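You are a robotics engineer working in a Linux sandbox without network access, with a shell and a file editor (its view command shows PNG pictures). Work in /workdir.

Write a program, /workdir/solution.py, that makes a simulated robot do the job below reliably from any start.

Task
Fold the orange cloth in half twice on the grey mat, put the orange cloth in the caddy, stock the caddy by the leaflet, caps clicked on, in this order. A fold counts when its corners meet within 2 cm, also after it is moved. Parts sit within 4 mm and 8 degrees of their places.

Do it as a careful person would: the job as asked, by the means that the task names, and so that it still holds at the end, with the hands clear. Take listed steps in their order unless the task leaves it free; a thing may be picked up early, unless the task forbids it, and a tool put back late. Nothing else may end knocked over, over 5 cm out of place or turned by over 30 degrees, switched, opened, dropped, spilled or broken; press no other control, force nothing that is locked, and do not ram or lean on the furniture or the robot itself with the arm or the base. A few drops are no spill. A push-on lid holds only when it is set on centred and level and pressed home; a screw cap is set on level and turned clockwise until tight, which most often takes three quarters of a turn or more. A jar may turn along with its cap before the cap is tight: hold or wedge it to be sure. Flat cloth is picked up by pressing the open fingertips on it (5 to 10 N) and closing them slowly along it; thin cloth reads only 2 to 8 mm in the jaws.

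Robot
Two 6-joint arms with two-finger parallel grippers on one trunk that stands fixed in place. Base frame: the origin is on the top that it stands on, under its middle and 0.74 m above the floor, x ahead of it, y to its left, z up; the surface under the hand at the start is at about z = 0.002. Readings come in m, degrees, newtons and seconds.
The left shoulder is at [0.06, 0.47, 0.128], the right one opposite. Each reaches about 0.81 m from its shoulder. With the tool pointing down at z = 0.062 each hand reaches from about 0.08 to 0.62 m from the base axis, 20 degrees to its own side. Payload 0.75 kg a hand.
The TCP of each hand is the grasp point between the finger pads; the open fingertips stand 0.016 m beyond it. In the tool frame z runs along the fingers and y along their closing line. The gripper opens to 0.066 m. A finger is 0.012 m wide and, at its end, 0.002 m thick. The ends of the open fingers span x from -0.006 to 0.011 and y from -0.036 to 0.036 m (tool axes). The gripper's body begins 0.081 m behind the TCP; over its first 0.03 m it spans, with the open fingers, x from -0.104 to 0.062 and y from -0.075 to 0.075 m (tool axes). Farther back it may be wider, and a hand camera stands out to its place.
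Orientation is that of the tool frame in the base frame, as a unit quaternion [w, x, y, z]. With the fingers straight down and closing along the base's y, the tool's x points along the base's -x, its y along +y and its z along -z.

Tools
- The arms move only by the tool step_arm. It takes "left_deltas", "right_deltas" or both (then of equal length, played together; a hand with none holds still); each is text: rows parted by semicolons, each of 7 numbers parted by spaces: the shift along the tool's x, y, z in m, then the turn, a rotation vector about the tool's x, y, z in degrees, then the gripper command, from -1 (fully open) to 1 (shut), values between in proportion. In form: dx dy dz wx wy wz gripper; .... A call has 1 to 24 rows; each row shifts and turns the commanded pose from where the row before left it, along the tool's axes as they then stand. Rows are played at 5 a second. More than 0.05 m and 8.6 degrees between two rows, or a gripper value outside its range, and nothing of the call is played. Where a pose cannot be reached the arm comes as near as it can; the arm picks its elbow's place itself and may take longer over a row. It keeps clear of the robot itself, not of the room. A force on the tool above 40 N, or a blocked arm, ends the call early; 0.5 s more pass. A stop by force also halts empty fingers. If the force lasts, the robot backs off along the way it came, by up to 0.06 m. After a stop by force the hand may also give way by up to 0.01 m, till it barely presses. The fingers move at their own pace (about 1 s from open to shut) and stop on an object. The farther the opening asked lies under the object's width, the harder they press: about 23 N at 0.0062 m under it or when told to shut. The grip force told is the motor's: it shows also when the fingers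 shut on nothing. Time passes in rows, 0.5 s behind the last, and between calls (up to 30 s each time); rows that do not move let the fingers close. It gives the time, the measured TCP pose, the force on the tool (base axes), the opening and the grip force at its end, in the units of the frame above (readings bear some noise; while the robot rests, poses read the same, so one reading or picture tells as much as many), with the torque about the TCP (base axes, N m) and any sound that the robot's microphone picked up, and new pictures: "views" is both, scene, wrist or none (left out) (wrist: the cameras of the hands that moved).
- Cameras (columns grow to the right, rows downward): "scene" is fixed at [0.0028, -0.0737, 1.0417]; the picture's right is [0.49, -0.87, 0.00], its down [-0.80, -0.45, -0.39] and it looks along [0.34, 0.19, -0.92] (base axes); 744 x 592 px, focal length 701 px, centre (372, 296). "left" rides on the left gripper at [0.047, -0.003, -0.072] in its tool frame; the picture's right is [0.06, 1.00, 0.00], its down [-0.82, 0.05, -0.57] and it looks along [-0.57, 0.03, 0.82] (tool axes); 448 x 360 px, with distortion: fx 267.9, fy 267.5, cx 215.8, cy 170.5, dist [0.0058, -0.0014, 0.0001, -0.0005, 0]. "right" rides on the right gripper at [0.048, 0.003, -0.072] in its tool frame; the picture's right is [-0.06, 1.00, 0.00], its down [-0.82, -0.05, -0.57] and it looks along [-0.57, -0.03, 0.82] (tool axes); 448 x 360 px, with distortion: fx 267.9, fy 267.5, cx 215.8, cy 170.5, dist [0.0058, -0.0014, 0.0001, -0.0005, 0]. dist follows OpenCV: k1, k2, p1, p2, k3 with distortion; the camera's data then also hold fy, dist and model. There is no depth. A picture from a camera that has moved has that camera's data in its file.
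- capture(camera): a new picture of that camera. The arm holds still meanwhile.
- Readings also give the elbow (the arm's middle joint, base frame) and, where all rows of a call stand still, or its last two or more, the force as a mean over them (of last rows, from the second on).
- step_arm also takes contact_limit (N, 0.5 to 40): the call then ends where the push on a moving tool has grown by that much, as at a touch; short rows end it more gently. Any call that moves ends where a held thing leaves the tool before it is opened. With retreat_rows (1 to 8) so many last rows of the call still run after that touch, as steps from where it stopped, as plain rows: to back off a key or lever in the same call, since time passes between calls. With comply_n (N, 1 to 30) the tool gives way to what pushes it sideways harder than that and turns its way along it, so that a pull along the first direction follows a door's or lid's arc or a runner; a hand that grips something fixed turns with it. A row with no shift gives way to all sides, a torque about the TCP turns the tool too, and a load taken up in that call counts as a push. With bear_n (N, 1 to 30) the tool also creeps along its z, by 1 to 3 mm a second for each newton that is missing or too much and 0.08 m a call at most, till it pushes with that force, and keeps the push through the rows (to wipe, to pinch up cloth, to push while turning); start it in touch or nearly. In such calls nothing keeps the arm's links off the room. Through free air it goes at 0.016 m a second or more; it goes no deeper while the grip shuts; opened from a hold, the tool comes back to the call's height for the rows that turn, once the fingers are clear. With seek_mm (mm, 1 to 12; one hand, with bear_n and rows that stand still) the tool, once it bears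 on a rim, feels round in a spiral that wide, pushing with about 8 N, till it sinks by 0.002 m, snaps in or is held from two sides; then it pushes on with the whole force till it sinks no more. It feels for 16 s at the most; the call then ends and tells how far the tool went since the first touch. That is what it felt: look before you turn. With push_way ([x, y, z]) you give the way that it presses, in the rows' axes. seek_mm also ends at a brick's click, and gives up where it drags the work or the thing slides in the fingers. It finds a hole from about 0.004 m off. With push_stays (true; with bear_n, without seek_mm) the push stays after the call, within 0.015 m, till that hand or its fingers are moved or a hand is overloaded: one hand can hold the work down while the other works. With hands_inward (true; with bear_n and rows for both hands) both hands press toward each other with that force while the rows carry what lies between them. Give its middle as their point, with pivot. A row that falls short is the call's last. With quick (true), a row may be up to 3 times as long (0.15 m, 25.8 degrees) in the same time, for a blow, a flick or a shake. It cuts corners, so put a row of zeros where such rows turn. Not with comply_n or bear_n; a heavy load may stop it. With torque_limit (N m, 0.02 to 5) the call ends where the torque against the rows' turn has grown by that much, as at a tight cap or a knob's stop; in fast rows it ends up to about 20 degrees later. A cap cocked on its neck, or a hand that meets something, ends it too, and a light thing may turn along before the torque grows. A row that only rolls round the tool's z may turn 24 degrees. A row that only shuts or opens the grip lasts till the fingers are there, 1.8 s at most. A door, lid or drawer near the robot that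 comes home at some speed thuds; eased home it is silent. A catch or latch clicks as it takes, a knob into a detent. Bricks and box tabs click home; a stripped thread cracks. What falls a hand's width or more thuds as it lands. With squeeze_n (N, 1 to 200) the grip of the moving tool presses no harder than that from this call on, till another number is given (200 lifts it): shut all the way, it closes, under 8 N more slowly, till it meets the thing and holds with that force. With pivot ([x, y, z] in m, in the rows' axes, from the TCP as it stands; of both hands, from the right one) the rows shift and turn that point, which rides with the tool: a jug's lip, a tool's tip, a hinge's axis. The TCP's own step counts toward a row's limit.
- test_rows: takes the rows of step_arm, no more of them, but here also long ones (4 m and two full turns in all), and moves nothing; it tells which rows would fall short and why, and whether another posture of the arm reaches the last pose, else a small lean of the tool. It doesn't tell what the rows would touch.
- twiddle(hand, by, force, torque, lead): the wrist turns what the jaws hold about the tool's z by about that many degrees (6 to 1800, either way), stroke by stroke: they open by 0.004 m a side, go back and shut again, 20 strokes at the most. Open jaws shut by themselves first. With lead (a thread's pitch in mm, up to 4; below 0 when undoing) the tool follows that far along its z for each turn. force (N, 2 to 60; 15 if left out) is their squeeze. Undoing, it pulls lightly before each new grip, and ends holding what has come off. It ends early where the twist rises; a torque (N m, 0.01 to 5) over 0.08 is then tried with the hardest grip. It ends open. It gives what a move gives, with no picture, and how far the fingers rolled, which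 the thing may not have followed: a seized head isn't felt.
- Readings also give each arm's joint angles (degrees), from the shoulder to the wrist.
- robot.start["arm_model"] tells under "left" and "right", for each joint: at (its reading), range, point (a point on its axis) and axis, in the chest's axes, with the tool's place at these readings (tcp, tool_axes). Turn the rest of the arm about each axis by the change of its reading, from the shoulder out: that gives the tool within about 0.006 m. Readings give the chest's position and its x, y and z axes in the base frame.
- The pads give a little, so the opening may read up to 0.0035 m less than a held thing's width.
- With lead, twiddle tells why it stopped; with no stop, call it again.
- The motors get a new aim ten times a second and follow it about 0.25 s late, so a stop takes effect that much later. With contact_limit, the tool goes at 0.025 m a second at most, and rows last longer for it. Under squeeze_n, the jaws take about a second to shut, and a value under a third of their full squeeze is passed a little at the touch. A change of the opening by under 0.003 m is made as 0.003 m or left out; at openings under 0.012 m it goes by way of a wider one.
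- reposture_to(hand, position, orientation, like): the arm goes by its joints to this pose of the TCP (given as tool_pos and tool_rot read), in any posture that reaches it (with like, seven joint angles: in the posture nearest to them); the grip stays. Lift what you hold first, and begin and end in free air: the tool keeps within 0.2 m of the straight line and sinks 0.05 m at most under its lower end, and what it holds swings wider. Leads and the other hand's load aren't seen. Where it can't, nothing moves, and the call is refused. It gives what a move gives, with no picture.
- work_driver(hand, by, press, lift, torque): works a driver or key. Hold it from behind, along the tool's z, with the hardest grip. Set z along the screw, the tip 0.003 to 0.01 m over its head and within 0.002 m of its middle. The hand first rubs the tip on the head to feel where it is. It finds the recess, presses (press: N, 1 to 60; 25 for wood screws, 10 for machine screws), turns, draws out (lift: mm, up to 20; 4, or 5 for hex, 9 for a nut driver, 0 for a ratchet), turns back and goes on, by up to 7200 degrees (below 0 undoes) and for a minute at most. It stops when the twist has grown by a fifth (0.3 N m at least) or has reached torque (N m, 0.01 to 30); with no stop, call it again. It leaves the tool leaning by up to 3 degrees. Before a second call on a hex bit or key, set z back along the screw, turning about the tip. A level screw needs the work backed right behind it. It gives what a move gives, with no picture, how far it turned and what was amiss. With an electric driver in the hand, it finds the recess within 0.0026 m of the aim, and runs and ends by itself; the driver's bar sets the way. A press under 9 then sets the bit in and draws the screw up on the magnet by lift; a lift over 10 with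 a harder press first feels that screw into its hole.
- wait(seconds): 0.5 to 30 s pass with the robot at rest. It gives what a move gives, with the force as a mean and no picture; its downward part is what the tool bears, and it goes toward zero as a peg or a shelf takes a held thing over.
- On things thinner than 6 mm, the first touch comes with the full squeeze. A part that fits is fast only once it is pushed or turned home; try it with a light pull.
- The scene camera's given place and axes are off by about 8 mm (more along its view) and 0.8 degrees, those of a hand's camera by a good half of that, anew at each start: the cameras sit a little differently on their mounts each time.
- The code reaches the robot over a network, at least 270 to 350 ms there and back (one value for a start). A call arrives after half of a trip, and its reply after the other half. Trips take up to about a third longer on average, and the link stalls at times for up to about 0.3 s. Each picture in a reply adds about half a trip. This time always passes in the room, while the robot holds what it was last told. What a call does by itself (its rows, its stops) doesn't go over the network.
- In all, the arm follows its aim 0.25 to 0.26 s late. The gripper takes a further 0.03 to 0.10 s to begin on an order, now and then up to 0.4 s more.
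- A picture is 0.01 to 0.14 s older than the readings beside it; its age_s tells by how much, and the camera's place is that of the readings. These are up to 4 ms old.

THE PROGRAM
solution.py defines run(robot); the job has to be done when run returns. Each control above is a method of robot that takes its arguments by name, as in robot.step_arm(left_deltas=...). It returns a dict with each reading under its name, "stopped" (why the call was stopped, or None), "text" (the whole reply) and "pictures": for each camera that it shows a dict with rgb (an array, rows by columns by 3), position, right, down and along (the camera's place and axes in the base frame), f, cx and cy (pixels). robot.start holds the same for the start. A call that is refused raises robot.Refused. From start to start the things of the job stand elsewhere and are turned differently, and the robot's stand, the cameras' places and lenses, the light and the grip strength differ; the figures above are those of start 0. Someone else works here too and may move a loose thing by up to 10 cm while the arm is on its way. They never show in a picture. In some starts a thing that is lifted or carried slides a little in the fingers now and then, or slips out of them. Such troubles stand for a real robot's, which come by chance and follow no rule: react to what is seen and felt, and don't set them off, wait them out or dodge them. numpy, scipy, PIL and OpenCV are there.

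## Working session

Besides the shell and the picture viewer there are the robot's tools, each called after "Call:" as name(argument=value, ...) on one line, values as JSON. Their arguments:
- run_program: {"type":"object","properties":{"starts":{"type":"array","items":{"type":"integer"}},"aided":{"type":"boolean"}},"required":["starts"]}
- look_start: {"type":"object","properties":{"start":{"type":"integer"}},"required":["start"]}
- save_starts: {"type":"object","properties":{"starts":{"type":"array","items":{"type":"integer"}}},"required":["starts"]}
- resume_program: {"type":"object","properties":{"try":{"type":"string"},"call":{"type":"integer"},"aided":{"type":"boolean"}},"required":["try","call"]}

Start 0 reads:
time_s: 0.0
left_tool_pos: [0.2809, 0.2151, 0.2905]
left_tool_rot: [-0.004, 0.002, 1.0, 0.005]
left_contact_force: [0.4, -0.5, 0.2]
left_torque: [0.02, 0.03, 0.02]
left_opening: 0.066
left_grasp_force: 0.0
left_joint angles: [49.1, -2.6, 0.0, 81.1, 0.0, 102.3, 48.9]
left_elbow: [0.09, 0.4351, 0.4301]
right_tool_pos: [0.2877, -0.0249, 0.212]
right_tool_rot: [-0.004, -0.001, 1.0, -0.008]
right_contact_force: [0.3, 1.2, -0.4]
right_torque: [0.01, -0.02, 0.0]
right_opening: 0.066
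right_grasp_force: 0.0
right_joint angles: [62.9, 32.1, 0.0, 46.1, 0.1, 102.8, 62.7]
right_elbow: [0.1559, -0.2829, 0.3501]
chest position: [0.0002, 0.0, 0.1281]
chest axes: [[1.0, -0.0004, 0.0], [0.0004, 1.0, 0.0], [0.0, 0.0, 1.0]]
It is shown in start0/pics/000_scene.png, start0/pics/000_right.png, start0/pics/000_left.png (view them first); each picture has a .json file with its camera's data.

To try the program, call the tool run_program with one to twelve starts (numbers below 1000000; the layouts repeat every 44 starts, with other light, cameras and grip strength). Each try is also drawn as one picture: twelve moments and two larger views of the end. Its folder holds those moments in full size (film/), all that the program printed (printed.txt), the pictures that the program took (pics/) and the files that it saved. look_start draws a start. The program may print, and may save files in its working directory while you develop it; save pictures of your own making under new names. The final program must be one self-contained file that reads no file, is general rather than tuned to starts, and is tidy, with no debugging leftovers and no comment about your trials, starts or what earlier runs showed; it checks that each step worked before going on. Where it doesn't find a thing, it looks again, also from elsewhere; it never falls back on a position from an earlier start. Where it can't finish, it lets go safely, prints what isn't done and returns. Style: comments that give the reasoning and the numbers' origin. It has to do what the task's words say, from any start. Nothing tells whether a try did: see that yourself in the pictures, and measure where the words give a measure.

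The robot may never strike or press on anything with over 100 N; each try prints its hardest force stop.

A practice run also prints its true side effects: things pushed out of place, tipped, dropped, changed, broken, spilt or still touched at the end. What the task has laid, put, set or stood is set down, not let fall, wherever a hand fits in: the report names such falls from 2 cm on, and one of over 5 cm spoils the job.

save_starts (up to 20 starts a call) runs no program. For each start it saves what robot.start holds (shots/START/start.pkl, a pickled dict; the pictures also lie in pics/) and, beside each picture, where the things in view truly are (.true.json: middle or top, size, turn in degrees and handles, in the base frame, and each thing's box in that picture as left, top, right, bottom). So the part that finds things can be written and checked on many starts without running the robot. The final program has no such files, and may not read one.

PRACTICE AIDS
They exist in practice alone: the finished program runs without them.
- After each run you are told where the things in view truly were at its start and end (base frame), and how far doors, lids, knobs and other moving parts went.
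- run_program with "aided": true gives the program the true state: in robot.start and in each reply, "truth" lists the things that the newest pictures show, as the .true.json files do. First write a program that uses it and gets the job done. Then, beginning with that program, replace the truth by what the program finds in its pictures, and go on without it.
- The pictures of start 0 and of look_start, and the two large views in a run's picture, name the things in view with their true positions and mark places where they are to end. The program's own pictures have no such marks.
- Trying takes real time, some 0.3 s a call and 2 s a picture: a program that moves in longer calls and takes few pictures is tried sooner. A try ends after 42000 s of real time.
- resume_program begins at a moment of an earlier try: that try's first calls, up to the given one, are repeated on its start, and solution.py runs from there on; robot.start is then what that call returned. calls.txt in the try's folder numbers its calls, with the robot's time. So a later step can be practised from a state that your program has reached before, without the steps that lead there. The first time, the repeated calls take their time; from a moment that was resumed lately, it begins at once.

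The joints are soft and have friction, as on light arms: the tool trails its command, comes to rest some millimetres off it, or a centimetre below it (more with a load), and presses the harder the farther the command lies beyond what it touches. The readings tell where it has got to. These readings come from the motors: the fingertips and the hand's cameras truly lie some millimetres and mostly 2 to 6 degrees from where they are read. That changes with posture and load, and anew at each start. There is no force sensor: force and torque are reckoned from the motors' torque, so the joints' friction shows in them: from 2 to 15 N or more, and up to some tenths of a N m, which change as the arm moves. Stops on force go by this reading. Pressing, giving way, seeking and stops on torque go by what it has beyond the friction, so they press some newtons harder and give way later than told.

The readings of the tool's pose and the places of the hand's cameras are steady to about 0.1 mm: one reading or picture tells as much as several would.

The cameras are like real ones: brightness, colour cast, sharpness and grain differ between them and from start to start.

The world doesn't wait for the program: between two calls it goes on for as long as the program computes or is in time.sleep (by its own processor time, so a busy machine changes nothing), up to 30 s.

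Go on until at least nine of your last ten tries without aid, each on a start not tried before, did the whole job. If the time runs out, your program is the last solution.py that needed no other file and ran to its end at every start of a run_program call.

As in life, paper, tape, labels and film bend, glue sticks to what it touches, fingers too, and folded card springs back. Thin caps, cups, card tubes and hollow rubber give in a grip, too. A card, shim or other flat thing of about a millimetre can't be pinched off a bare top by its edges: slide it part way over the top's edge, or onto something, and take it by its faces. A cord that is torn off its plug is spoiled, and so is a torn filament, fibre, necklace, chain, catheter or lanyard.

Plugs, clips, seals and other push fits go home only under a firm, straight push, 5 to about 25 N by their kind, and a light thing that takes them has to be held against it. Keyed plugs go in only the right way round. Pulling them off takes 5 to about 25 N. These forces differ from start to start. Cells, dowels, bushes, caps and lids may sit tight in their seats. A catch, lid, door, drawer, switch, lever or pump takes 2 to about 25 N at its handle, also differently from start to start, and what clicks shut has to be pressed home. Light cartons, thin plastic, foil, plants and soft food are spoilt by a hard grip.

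```bash
cd /workdir; ls -laR . | head -50; cat start0/pics/*.json; nproc; free -g; python3 -V
```

```text
.:
total 16
drwxr-xr-x  4 agent agent 4096 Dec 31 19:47 .
drwxr-xr-x 22 root  root  4096 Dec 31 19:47 ..
drwxr-xr-x  2 agent agent 4096 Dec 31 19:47 pics
drwxr-xr-x  3 agent agent 4096 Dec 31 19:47 start0

./pics:
total 8
drwxr-xr-x 2 agent agent 4096 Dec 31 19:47 .
drwxr-xr-x 4 agent agent 4096 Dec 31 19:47 ..

./start0:
total 12
drwxr-xr-x 3 agent agent 4096 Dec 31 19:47 .
drwxr-xr-x 4 agent agent 4096 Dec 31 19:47 ..
drwxr-xr-x 2 agent agent 4096 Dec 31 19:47 pics

./start0/pics:
total 1052
drwxr-xr-x 2 agent agent   4096 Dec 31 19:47 .
drwxr-xr-x 3 agent agent   4096 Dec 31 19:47 ..
-rw-r--r-- 1 agent agent    276 Jan  1  1970 000_left.json
-rw-r--r-- 1 agent agent 232127 Jan  1  1970 000_left.png
-rw-r--r-- 1 agent agent    279 Jan  1  1970 000_right.json
-rw-r--r-- 1 agent agent 232193 Jan  1  1970 000_right.png
-rw-r--r-- 1 agent agent    196 Jan  1  1970 000_scene.json
-rw-r--r-- 1 agent agent 589237 Jan  1  1970 000_scene.png
{"position": [0.2343, 0.2123, 0.3623], "right": [-0.0555, 0.9985, 0.0098], "down": [0.8228, 0.0402, 0.567], "along": [0.5656, 0.0396, -0.8237], "f": 267.9, "cx": 215.8, "cy": 170.5, "fy": 267.5, "dist": [0.0058, -0.0014, 0.0001, -0.0005, 0], "model": "radial", "age_s": 0.047}{"position": [0.2405, -0.0214, 0.2835], "right": [0.0588, 0.9981, -0.0169], "down": [0.8223, -0.0387, 0.5678], "along": [0.5661, -0.0473, -0.823], "f": 267.9, "cx": 215.8, "cy": 170.5, "fy": 267.5, "dist": [0.0058, -0.0014, 0.0001, -0.0005, 0], "model": "radial", "age_s": 0.052}{"position": [0.0028, -0.0737, 1.0417], "right": [0.49, -0.8717, 0.0], "down": [-0.8037, -0.4518, -0.3873], "along": [0.3376, 0.1898, -0.922], "f": 701.4, "cx": 372.0, "cy": 296.0, "age_s":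 0.048}2
               total        used        free      shared  buff/cache   available
Mem:               3           0           3           0           0           3
Swap:              0           0           0
Python 3.13.15
```

View /workdir/start0/pics/000_scene.png

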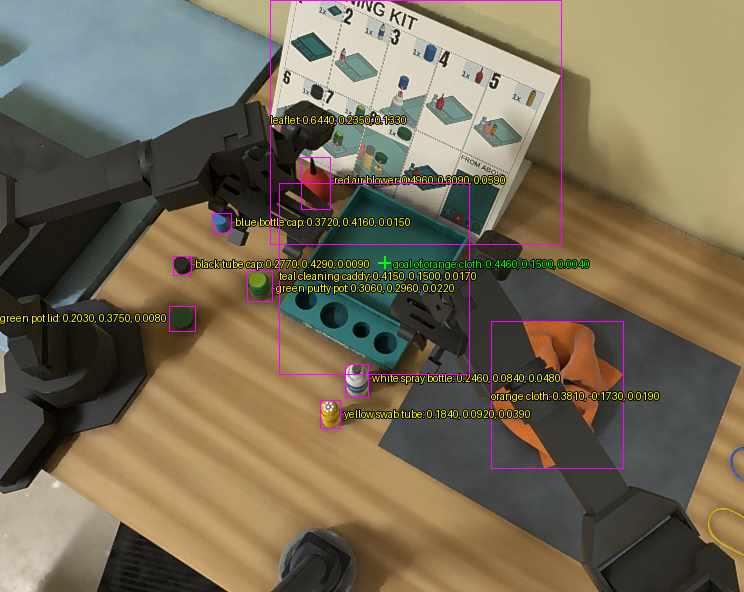

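View /workdir/start0/pics/000_right.png

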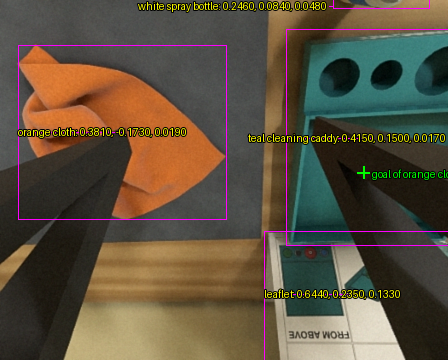

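View /workdir/start0/pics/000_left.png

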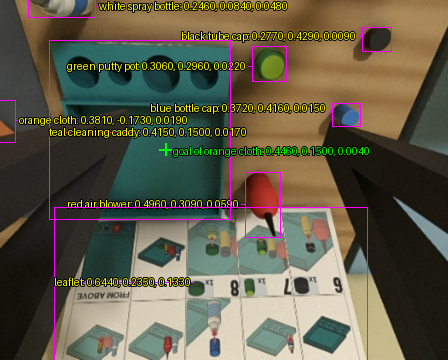

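Call:
save_starts(starts=[0,1,2,3,4,5,6,7,8,9,10,11,12,13,14,15,16,17,18,19])

```text
shots/0: start.pkl, pics/000_scene.true.json, pics/000_right.true.json, pics/000_left.true.json
shots/1: start.pkl, pics/000_scene.true.json, pics/000_right.true.json, pics/000_left.true.json
shots/2: start.pkl, pics/000_scene.true.json, pics/000_right.true.json, pics/000_left.true.json
shots/3: start.pkl, pics/000_scene.true.json, pics/000_right.true.json, pics/000_left.true.json
shots/4: start.pkl, pics/000_scene.true.json, pics/000_right.true.json, pics/000_left.true.json
shots/5: start.pkl, pics/000_scene.true.json, pics/000_right.true.json, pics/000_left.true.json
shots/6: start.pkl, pics/000_scene.true.json, pics/000_right.true.json, pics/000_left.true.json
shots/7: start.pkl, pics/000_scene.true.json, pics/000_right.true.json, pics/000_left.true.json
shots/8: start.pkl, pics/000_scene.true.json, pics/000_right.true.json, pics/000_left.true.json
shots/9: start.pkl, pics/000_scene.true.json, pics/000_right.true.json, pics/000_left.true.json
shots/10: start.pkl, pics/000_scene.true.json, pics/000_right.true.json, pics/000_left.true.json
shots/11: start.pkl, pics/000_scene.true.json, pics/000_right.true.json, pics/000_left.true.json
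shots/12: start.pkl, pics/000_scene.true.json, pics/000_right.true.json, pics/000_left.true.json
shots/13: start.pkl, pics/000_scene.true.json, pics/000_right.true.json, pics/000_left.true.json
shots/14: start.pkl, pics/000_scene.true.json, pics/000_right.true.json, pics/000_left.true.json
shots/15: start.pkl, pics/000_scene.true.json, pics/000_right.true.json, pics/000_left.true.json
shots/16: start.pkl, pics/000_scene.true.json, pics/000_right.true.json, pics/000_left.true.json
shots/17: start.pkl, pics/000_scene.true.json, pics/000_right.true.json, pics/000_left.true.json
shots/18: start.pkl, pics/000_scene.true.json, pics/000_right.true.json, pics/000_left.true.json
shots/19: start.pkl, pics/000_scene.true.json, pics/000_right.true.json, pics/000_left.true.json
```

```bash
cd /workdir; ls -la . shots shots/0 shots/0/* | head -70; pip list 2>/dev/null
```

```text
-rw-r--r--  1 agent agent 2293918 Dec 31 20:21 shots/0/start.pkl

.:
total 20
drwxr-xr-x  5 agent agent 4096 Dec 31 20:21 .
drwxr-xr-x 22 root  root  4096 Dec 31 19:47 ..
drwxr-xr-x  2 agent agent 4096 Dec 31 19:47 pics
drwxr-xr-x 22 agent agent 4096 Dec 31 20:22 shots
drwxr-xr-x  3 agent agent 4096 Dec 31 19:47 start0

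shots:
total 88
drwxr-xr-x 22 agent agent 4096 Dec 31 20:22 .
drwxr-xr-x  5 agent agent 4096 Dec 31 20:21 ..
drwxr-xr-x  3 agent agent 4096 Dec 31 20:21 0
drwxr-xr-x  3 agent agent 4096 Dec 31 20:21 1
drwxr-xr-x  3 agent agent 4096 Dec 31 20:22 10
drwxr-xr-x  3 agent agent 4096 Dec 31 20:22 11
drwxr-xr-x  3 agent agent 4096 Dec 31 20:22 12
drwxr-xr-x  3 agent agent 4096 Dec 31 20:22 13
drwxr-xr-x  3 agent agent 4096 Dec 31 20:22 14
drwxr-xr-x  3 agent agent 4096 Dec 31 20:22 15
drwxr-xr-x  3 agent agent 4096 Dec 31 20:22 16
drwxr-xr-x  3 agent agent 4096 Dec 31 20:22 17
drwxr-xr-x  3 agent agent 4096 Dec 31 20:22 18
drwxr-xr-x  3 agent agent 4096 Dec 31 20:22 19
drwxr-xr-x  3 agent agent 4096 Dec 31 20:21 2
drwxr-xr-x  3 agent agent 4096 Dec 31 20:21 3
drwxr-xr-x  3 agent agent 4096 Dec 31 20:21 4
drwxr-xr-x  3 agent agent 4096 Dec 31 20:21 5
drwxr-xr-x  3 agent agent 4096 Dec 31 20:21 6
drwxr-xr-x  3 agent agent 4096 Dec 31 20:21 7
drwxr-xr-x  3 agent agent 4096 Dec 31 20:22 8
drwxr-xr-x  3 agent agent 4096 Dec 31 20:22 9

shots/0:
total 2256
drwxr-xr-x  3 agent agent    4096 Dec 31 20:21 .
drwxr-xr-x 22 agent agent    4096 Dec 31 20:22 ..
drwxr-xr-x  2 agent agent    4096 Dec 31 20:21 pics
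-rw-r--r--  1 agent agent 2293918 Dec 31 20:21 start.pkl

shots/0/pics:
total 1084
drwxr-xr-x 2 agent agent   4096 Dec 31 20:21 .
drwxr-xr-x 3 agent agent   4096 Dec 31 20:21 ..
-rw-r--r-- 1 agent agent    276 Jan  1  1970 000_left.json
-rw-r--r-- 1 agent agent 224268 Jan  1  1970 000_left.png
-rw-r--r-- 1 agent agent   2045 Jan  1  1970 000_left.true.json
-rw-r--r-- 1 agent agent    279 Jan  1  1970 000_right.json
-rw-r--r-- 1 agent agent 242335 Jan  1  1970 000_right.png
-rw-r--r-- 1 agent agent   1935 Jan  1  1970 000_right.true.json
-rw-r--r-- 1 agent agent    196 Jan  1  1970 000_scene.json
-rw-r--r-- 1 agent agent 605737 Jan  1  1970 000_scene.png
-rw-r--r-- 1 agent agent   2112 Jan  1  1970 000_scene.true.json
```

```bash
cd /workdir; cat shots/0/pics/000_scene.true.json; echo; python3 -c "
import pickle,numpy as np
d=pickle.load(open('shots/0/start.pkl','rb'))
for k,v in d.items():
    if k=='pictures':
        for c,p in v.items(): print(c,{a:(b if a!='rgb' else b.shape) for a,b in p.items()})
    else: print(k,repr(v))
"; python3 -c "
import cv2,scipy,numpy,PIL;print(cv2.__version__,scipy.__version__,numpy.__version__,PIL.__version__)"; python3 -c "import matplotlib" ; which gcc g++ cc
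```

```text
{"time_s": 0.0, "things": [{"name": "orange cloth", "centre": [0.381, -0.173, 0.019], "corners": [[0.462, -0.253, 0.005], [0.499, -0.151, 0.007], [0.412, -0.032, 0.004], [0.276, -0.209, 0.003]], "top_z": 0.055, "own_corners": [[0.276, -0.209, 0.003], [0.348, -0.218, 0.003], [0.462, -0.253, 0.005], [0.412, -0.032, 0.004]], "lies_open": 0.42, "box": [491, 321, 623, 468]}, {"name": "grey mat", "top": [0.375, -0.195, 0.002], "size": [0.416, 0.376], "yaw": -90.0}, {"name": "caddy", "top": [0.446, 0.15, 0.004], "size": [0.192, 0.18], "yaw": -90.0}, {"name": "white spray bottle", "centre": [0.246, 0.084, 0.048], "size": [0.032, 0.032, 0.096], "yaw": -31.0, "tilt": 0, "foot_top_z": [0.0, 0.096], "box": [345, 364, 368, 397]}, {"name": "red air blower", "centre": [0.496, 0.309, 0.059], "size": [0.047, 0.047, 0.118], "yaw": -15.0, "tilt": 0, "foot_top_z": [0.0, 0.118], "box": [301, 157, 330, 209]}, {"name": "yellow swab tube", "centre": [0.184, 0.092, 0.039], "size": [0.025, 0.025, 0.077], "yaw": -4.0, "tilt": 0, "foot_top_z": [0.0, 0.077], "box": [320, 400, 340, 428]}, {"name": "green putty pot", "centre": [0.306, 0.296, 0.022], "size": [0.034, 0.034, 0.044], "yaw": 154.0, "tilt": 0, "foot_top_z": [0.0, 0.044], "box": [247, 271, 272, 301]}, {"name": "blue bottle cap", "centre": [0.372, 0.416, 0.015], "size": [0.024, 0.024, 0.029], "yaw": -125.0, "tilt": 0, "foot_top_z": [0.0, 0.029], "box": [212, 213, 231, 233]}, {"name": "black tube cap", "centre": [0.277, 0.429, 0.009], "size": [0.026, 0.026, 0.017], "yaw": 158.0, "tilt": 0, "foot_top_z": [0.0, 0.017], "box": [173, 256, 191, 275]}, {"name": "green pot lid", "centre": [0.203, 0.375, 0.008], "size": [0.036, 0.036, 0.015], "yaw": 68.0, "tilt": 0, "foot_top_z": [0.0, 0.015], "box": [169, 306, 195, 331]}, {"name": "teal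 cleaning caddy", "centre": [0.415, 0.15, 0.017], "size": [0.2, 0.25, 0.034], "yaw": -90.0, "tilt": 0, "foot_top_z": [0.0, 0.034], "box": [279, 183, 469, 374]}, {"name": "leaflet", "centre": [0.644, 0.235, 0.133], "size": [0.42, 0.193, 0.265], "yaw": -90.0, "tilt": 0, "foot_top_z": [0.0, 0.265], "box": [270, 0, 561, 244]}]}
stopped None
text 'time_s: 0.0\nleft_tool_pos: [0.2809, 0.2151, 0.2905]\nleft_tool_rot: [-0.004, 0.002, 1.0, 0.005]\nleft_contact_force: [0.4, -0.5, 0.2]\nleft_torque: [0.02, 0.03, 0.02]\nleft_opening: 0.066\nleft_grasp_force: 0.0\nleft_joint angles: [49.1, -2.6, 0.0, 81.1, 0.0, 102.3, 48.9]\nleft_elbow: [0.09, 0.4351, 0.4301]\nright_tool_pos: [0.2877, -0.0249, 0.212]\nright_tool_rot: [-0.004, -0.001, 1.0, -0.008]\nright_contact_force: [0.3, 1.2, -0.4]\nright_torque: [0.01, -0.02, 0.0]\nright_opening: 0.066\nright_grasp_force: 0.0\nright_joint angles: [62.9, 32.1, 0.0, 46.1, 0.1, 102.8, 62.7]\nright_elbow: [0.1559, -0.2829, 0.3501]\nchest position: [0.0002, 0.0, 0.1281]\nchest axes: [[1.0, -0.0004, 0.0], [0.0004, 1.0, 0.0], [0.0, 0.0, 1.0]]'
time_s 0.0
left_tool_pos [0.2809, 0.2151, 0.2905]
left_tool_rot [-0.004, 0.002, 1.0, 0.005]
left_contact_force [0.4, -0.5, 0.2]
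left_torque [0.02, 0.03, 0.02]
left_opening 0.066
left_grasp_force 0.0
left_joint angles [49.1, -2.6, 0.0, 81.1, 0.0, 102.3, 48.9]
left_elbow [0.09, 0.4351, 0.4301]
right_tool_pos [0.2877, -0.0249, 0.212]
right_tool_rot [-0.004, -0.001, 1.0, -0.008]
right_contact_force [0.3, 1.2, -0.4]
right_torque [0.01, -0.02, 0.0]
right_opening 0.066
right_grasp_force 0.0
right_joint angles [62.9, 32.1, 0.0, 46.1, 0.1, 102.8, 62.7]
right_elbow [0.1559, -0.2829, 0.3501]
chest position [0.0002, 0.0, 0.1281]
chest axes [[1.0, -0.0004, 0.0], [0.0004, 1.0, 0.0], [0.0, 0.0, 1.0]]
scene {'position': array([ 0.0028, -0.0737,  1.0417]), 'right': array([ 0.49  , -0.8717,  0.    ]), 'down': array([-0.8037, -0.4518, -0.3873]), 'along': array([ 0.3376,  0.1898, -0.922 ]), 'f': 701.4, 'cx': 372.0, 'cy': 296.0, 'age_s': 0.048, 'rgb': (592, 744, 3)}
right {'position': array([ 0.2405, -0.0214,  0.2835]), 'right': array([ 0.0588,  0.9981, -0.0169]), 'down': array([ 0.8223, -0.0387,  0.5678]), 'along': array([ 0.5661, -0.0473, -0.823 ]), 'f': 267.9, 'cx': 215.8, 'cy': 170.5, 'fy': 267.5, 'dist': array([ 0.0058, -0.0014,  0.0001, -0.0005,  0.    ]), 'model': 'radial', 'age_s': 0.052, 'rgb': (360, 448, 3)}
left {'position': array([0.2343, 0.2123, 0.3623]), 'right': array([-0.0555,  0.9985,  0.0098]), 'down': array([0.8228, 0.0402, 0.567 ]), 'along': array([ 0.5656,  0.0396, -0.8237]), 'f': 267.9, 'cx': 215.8, 'cy': 170.5, 'fy': 267.5, 'dist': array([ 0.0058, -0.0014,  0.0001, -0.0005,  0.    ]), 'model': 'radial', 'age_s': 0.047, 'rgb': (360, 448, 3)}
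arm_model {'left': {'at': [49.07, -2.58, 0.0, 81.09, 0.04, 102.32, 48.86], 'range': [[-175.0, 175.0], [-104.0, 70.0], [0.0, 0.0], [2.0, 178.0], [-175.0, 175.0], [-105.0, 126.0], [-175.0, 175.0]], 'point': [[0.06, 0.47, -0.048], [0.06, 0.47, 0.0], [0.06, 0.47, 0.0], [0.0901, 0.4353, 0.3024], [0.2185, 0.2872, 0.3422], [0.2828, 0.2131, 0.3621], [0.2817, 0.2143, 0.2574]], 'axis': [[0.0, 0.0, -1.0], [0.7555, 0.6552, 0.0], [0.0, 0.0, 0.0], [0.7555, 0.6552, 0.0], [-0.6421, 0.7404, -0.1991], [0.7556, 0.6551, -0.0007], [0.0101, -0.0105, 0.9999]], 'slides': [False, False, False, False, False, False, False], 'tcp': [0.2808, 0.2153, 0.1624], 'tool_axes': [[-1.0, 0.003, 0.0094], [0.0031, 0.9999, 0.0105], [-0.0093, 0.0105, -0.9999]]}, 'right': {'at': [62.89, 32.13, 0.0, 46.07, 0.09, 102.81, 62.75], 'range': [[-175.0, 175.0], [-104.0, 70.0], [0.0, 0.0], [2.0, 178.0], [-175.0, 175.0], [-105.0, 126.0], [-175.0, 175.0]], 'point': [[0.06, -0.47, -0.048], [0.06, -0.47, 0.0], [0.06, -0.47, 0.0], [0.1557, -0.2831, 0.2224], [0.2449, -0.1088, 0.2633], [0.2895, -0.0217, 0.2837], [0.2885, -0.0233, 0.179]], 'axis': [[0.0, 0.0, 1.0], [-0.8901, 0.4557, 0.0], [0.0, 0.0, 0.0], [-0.8901, 0.4557, 0.0], [0.4461, 0.8713, 0.2044], [-0.8903, 0.4554, 0.0016], [-0.0095, -0.0151, -0.9998]], 'slides': [False, False, False, False, False, False, False], 'tcp': [0.2877, -0.0247, 0.084], 'tool_axes': [[-1.0, -0.002, 0.0088], [-0.0022, 0.9999, -0.0151], [-0.0087, -0.0151, -0.9998]]}}
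4.12.0 1.16.1 2.3.5 12.3.0Traceback (most recent call last):
  File "<string>", line 1, in <module>
    import matplotlib
ModuleNotFoundError: No module named 'matplotlib'
which: no gcc in (/usr/local/sbin:/usr/local/bin:/usr/sbin:/usr/bin:/sbin:/bin)
which: no g++ in (/usr/local/sbin:/usr/local/bin:/usr/sbin:/usr/bin:/sbin:/bin)
which: no cc in (/usr/local/sbin:/usr/local/bin:/usr/sbin:/usr/bin:/sbin:/bin)
```

```bash
cd /workdir; mkdir -p dev/v; cat > dev/mont.py <<'E'
import sys,cv2,numpy as np
def mont(files,out,cols=3,scale=1.0,label=True):
    ims=[]
    for f in files:
        im=cv2.imread(f) if isinstance(f,str) else f
        if scale!=1: im=cv2.resize(im,None,fx=scale,fy=scale,interpolation=cv2.INTER_AREA if scale<1 else cv2.INTER_CUBIC)
        if label and isinstance(f,str):
            im=im.copy(); t='/'.join(f.split('/')[-3:]).replace('/pics','').replace('.png','')
            cv2.putText(im,t,(3,14),0,0.45,(0,0,0),3);cv2.putText(im,t,(3,14),0,0.45,(0,255,255),1)
        ims.append(im)
    h=max(i.shape[0] for i in ims);w=max(i.shape[1] for i in ims)
    rows=(len(ims)+cols-1)//cols
    M=np.zeros((rows*h,cols*w,3),np.uint8)
    for k,i in enumerate(ims): M[k//cols*h:k//cols*h+i.shape[0],k%cols*w:k%cols*w+i.shape[1]]=i
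    cv2.imwrite(out,M)
if __name__=='__main__':
    mont(sys.argv[4:],sys.argv[1],int(sys.argv[2]),float(sys.argv[3]))
E
python3 dev/mont.py dev/v/a.png 3 0.85 shots/{0,1,2,3,4,5}/pics/000_scene.png; python3 dev/mont.py dev/v/b.png 3 0.85 shots/{6,7,8,9,10,11}/pics/000_scene.png
```

```text
(no output)
```

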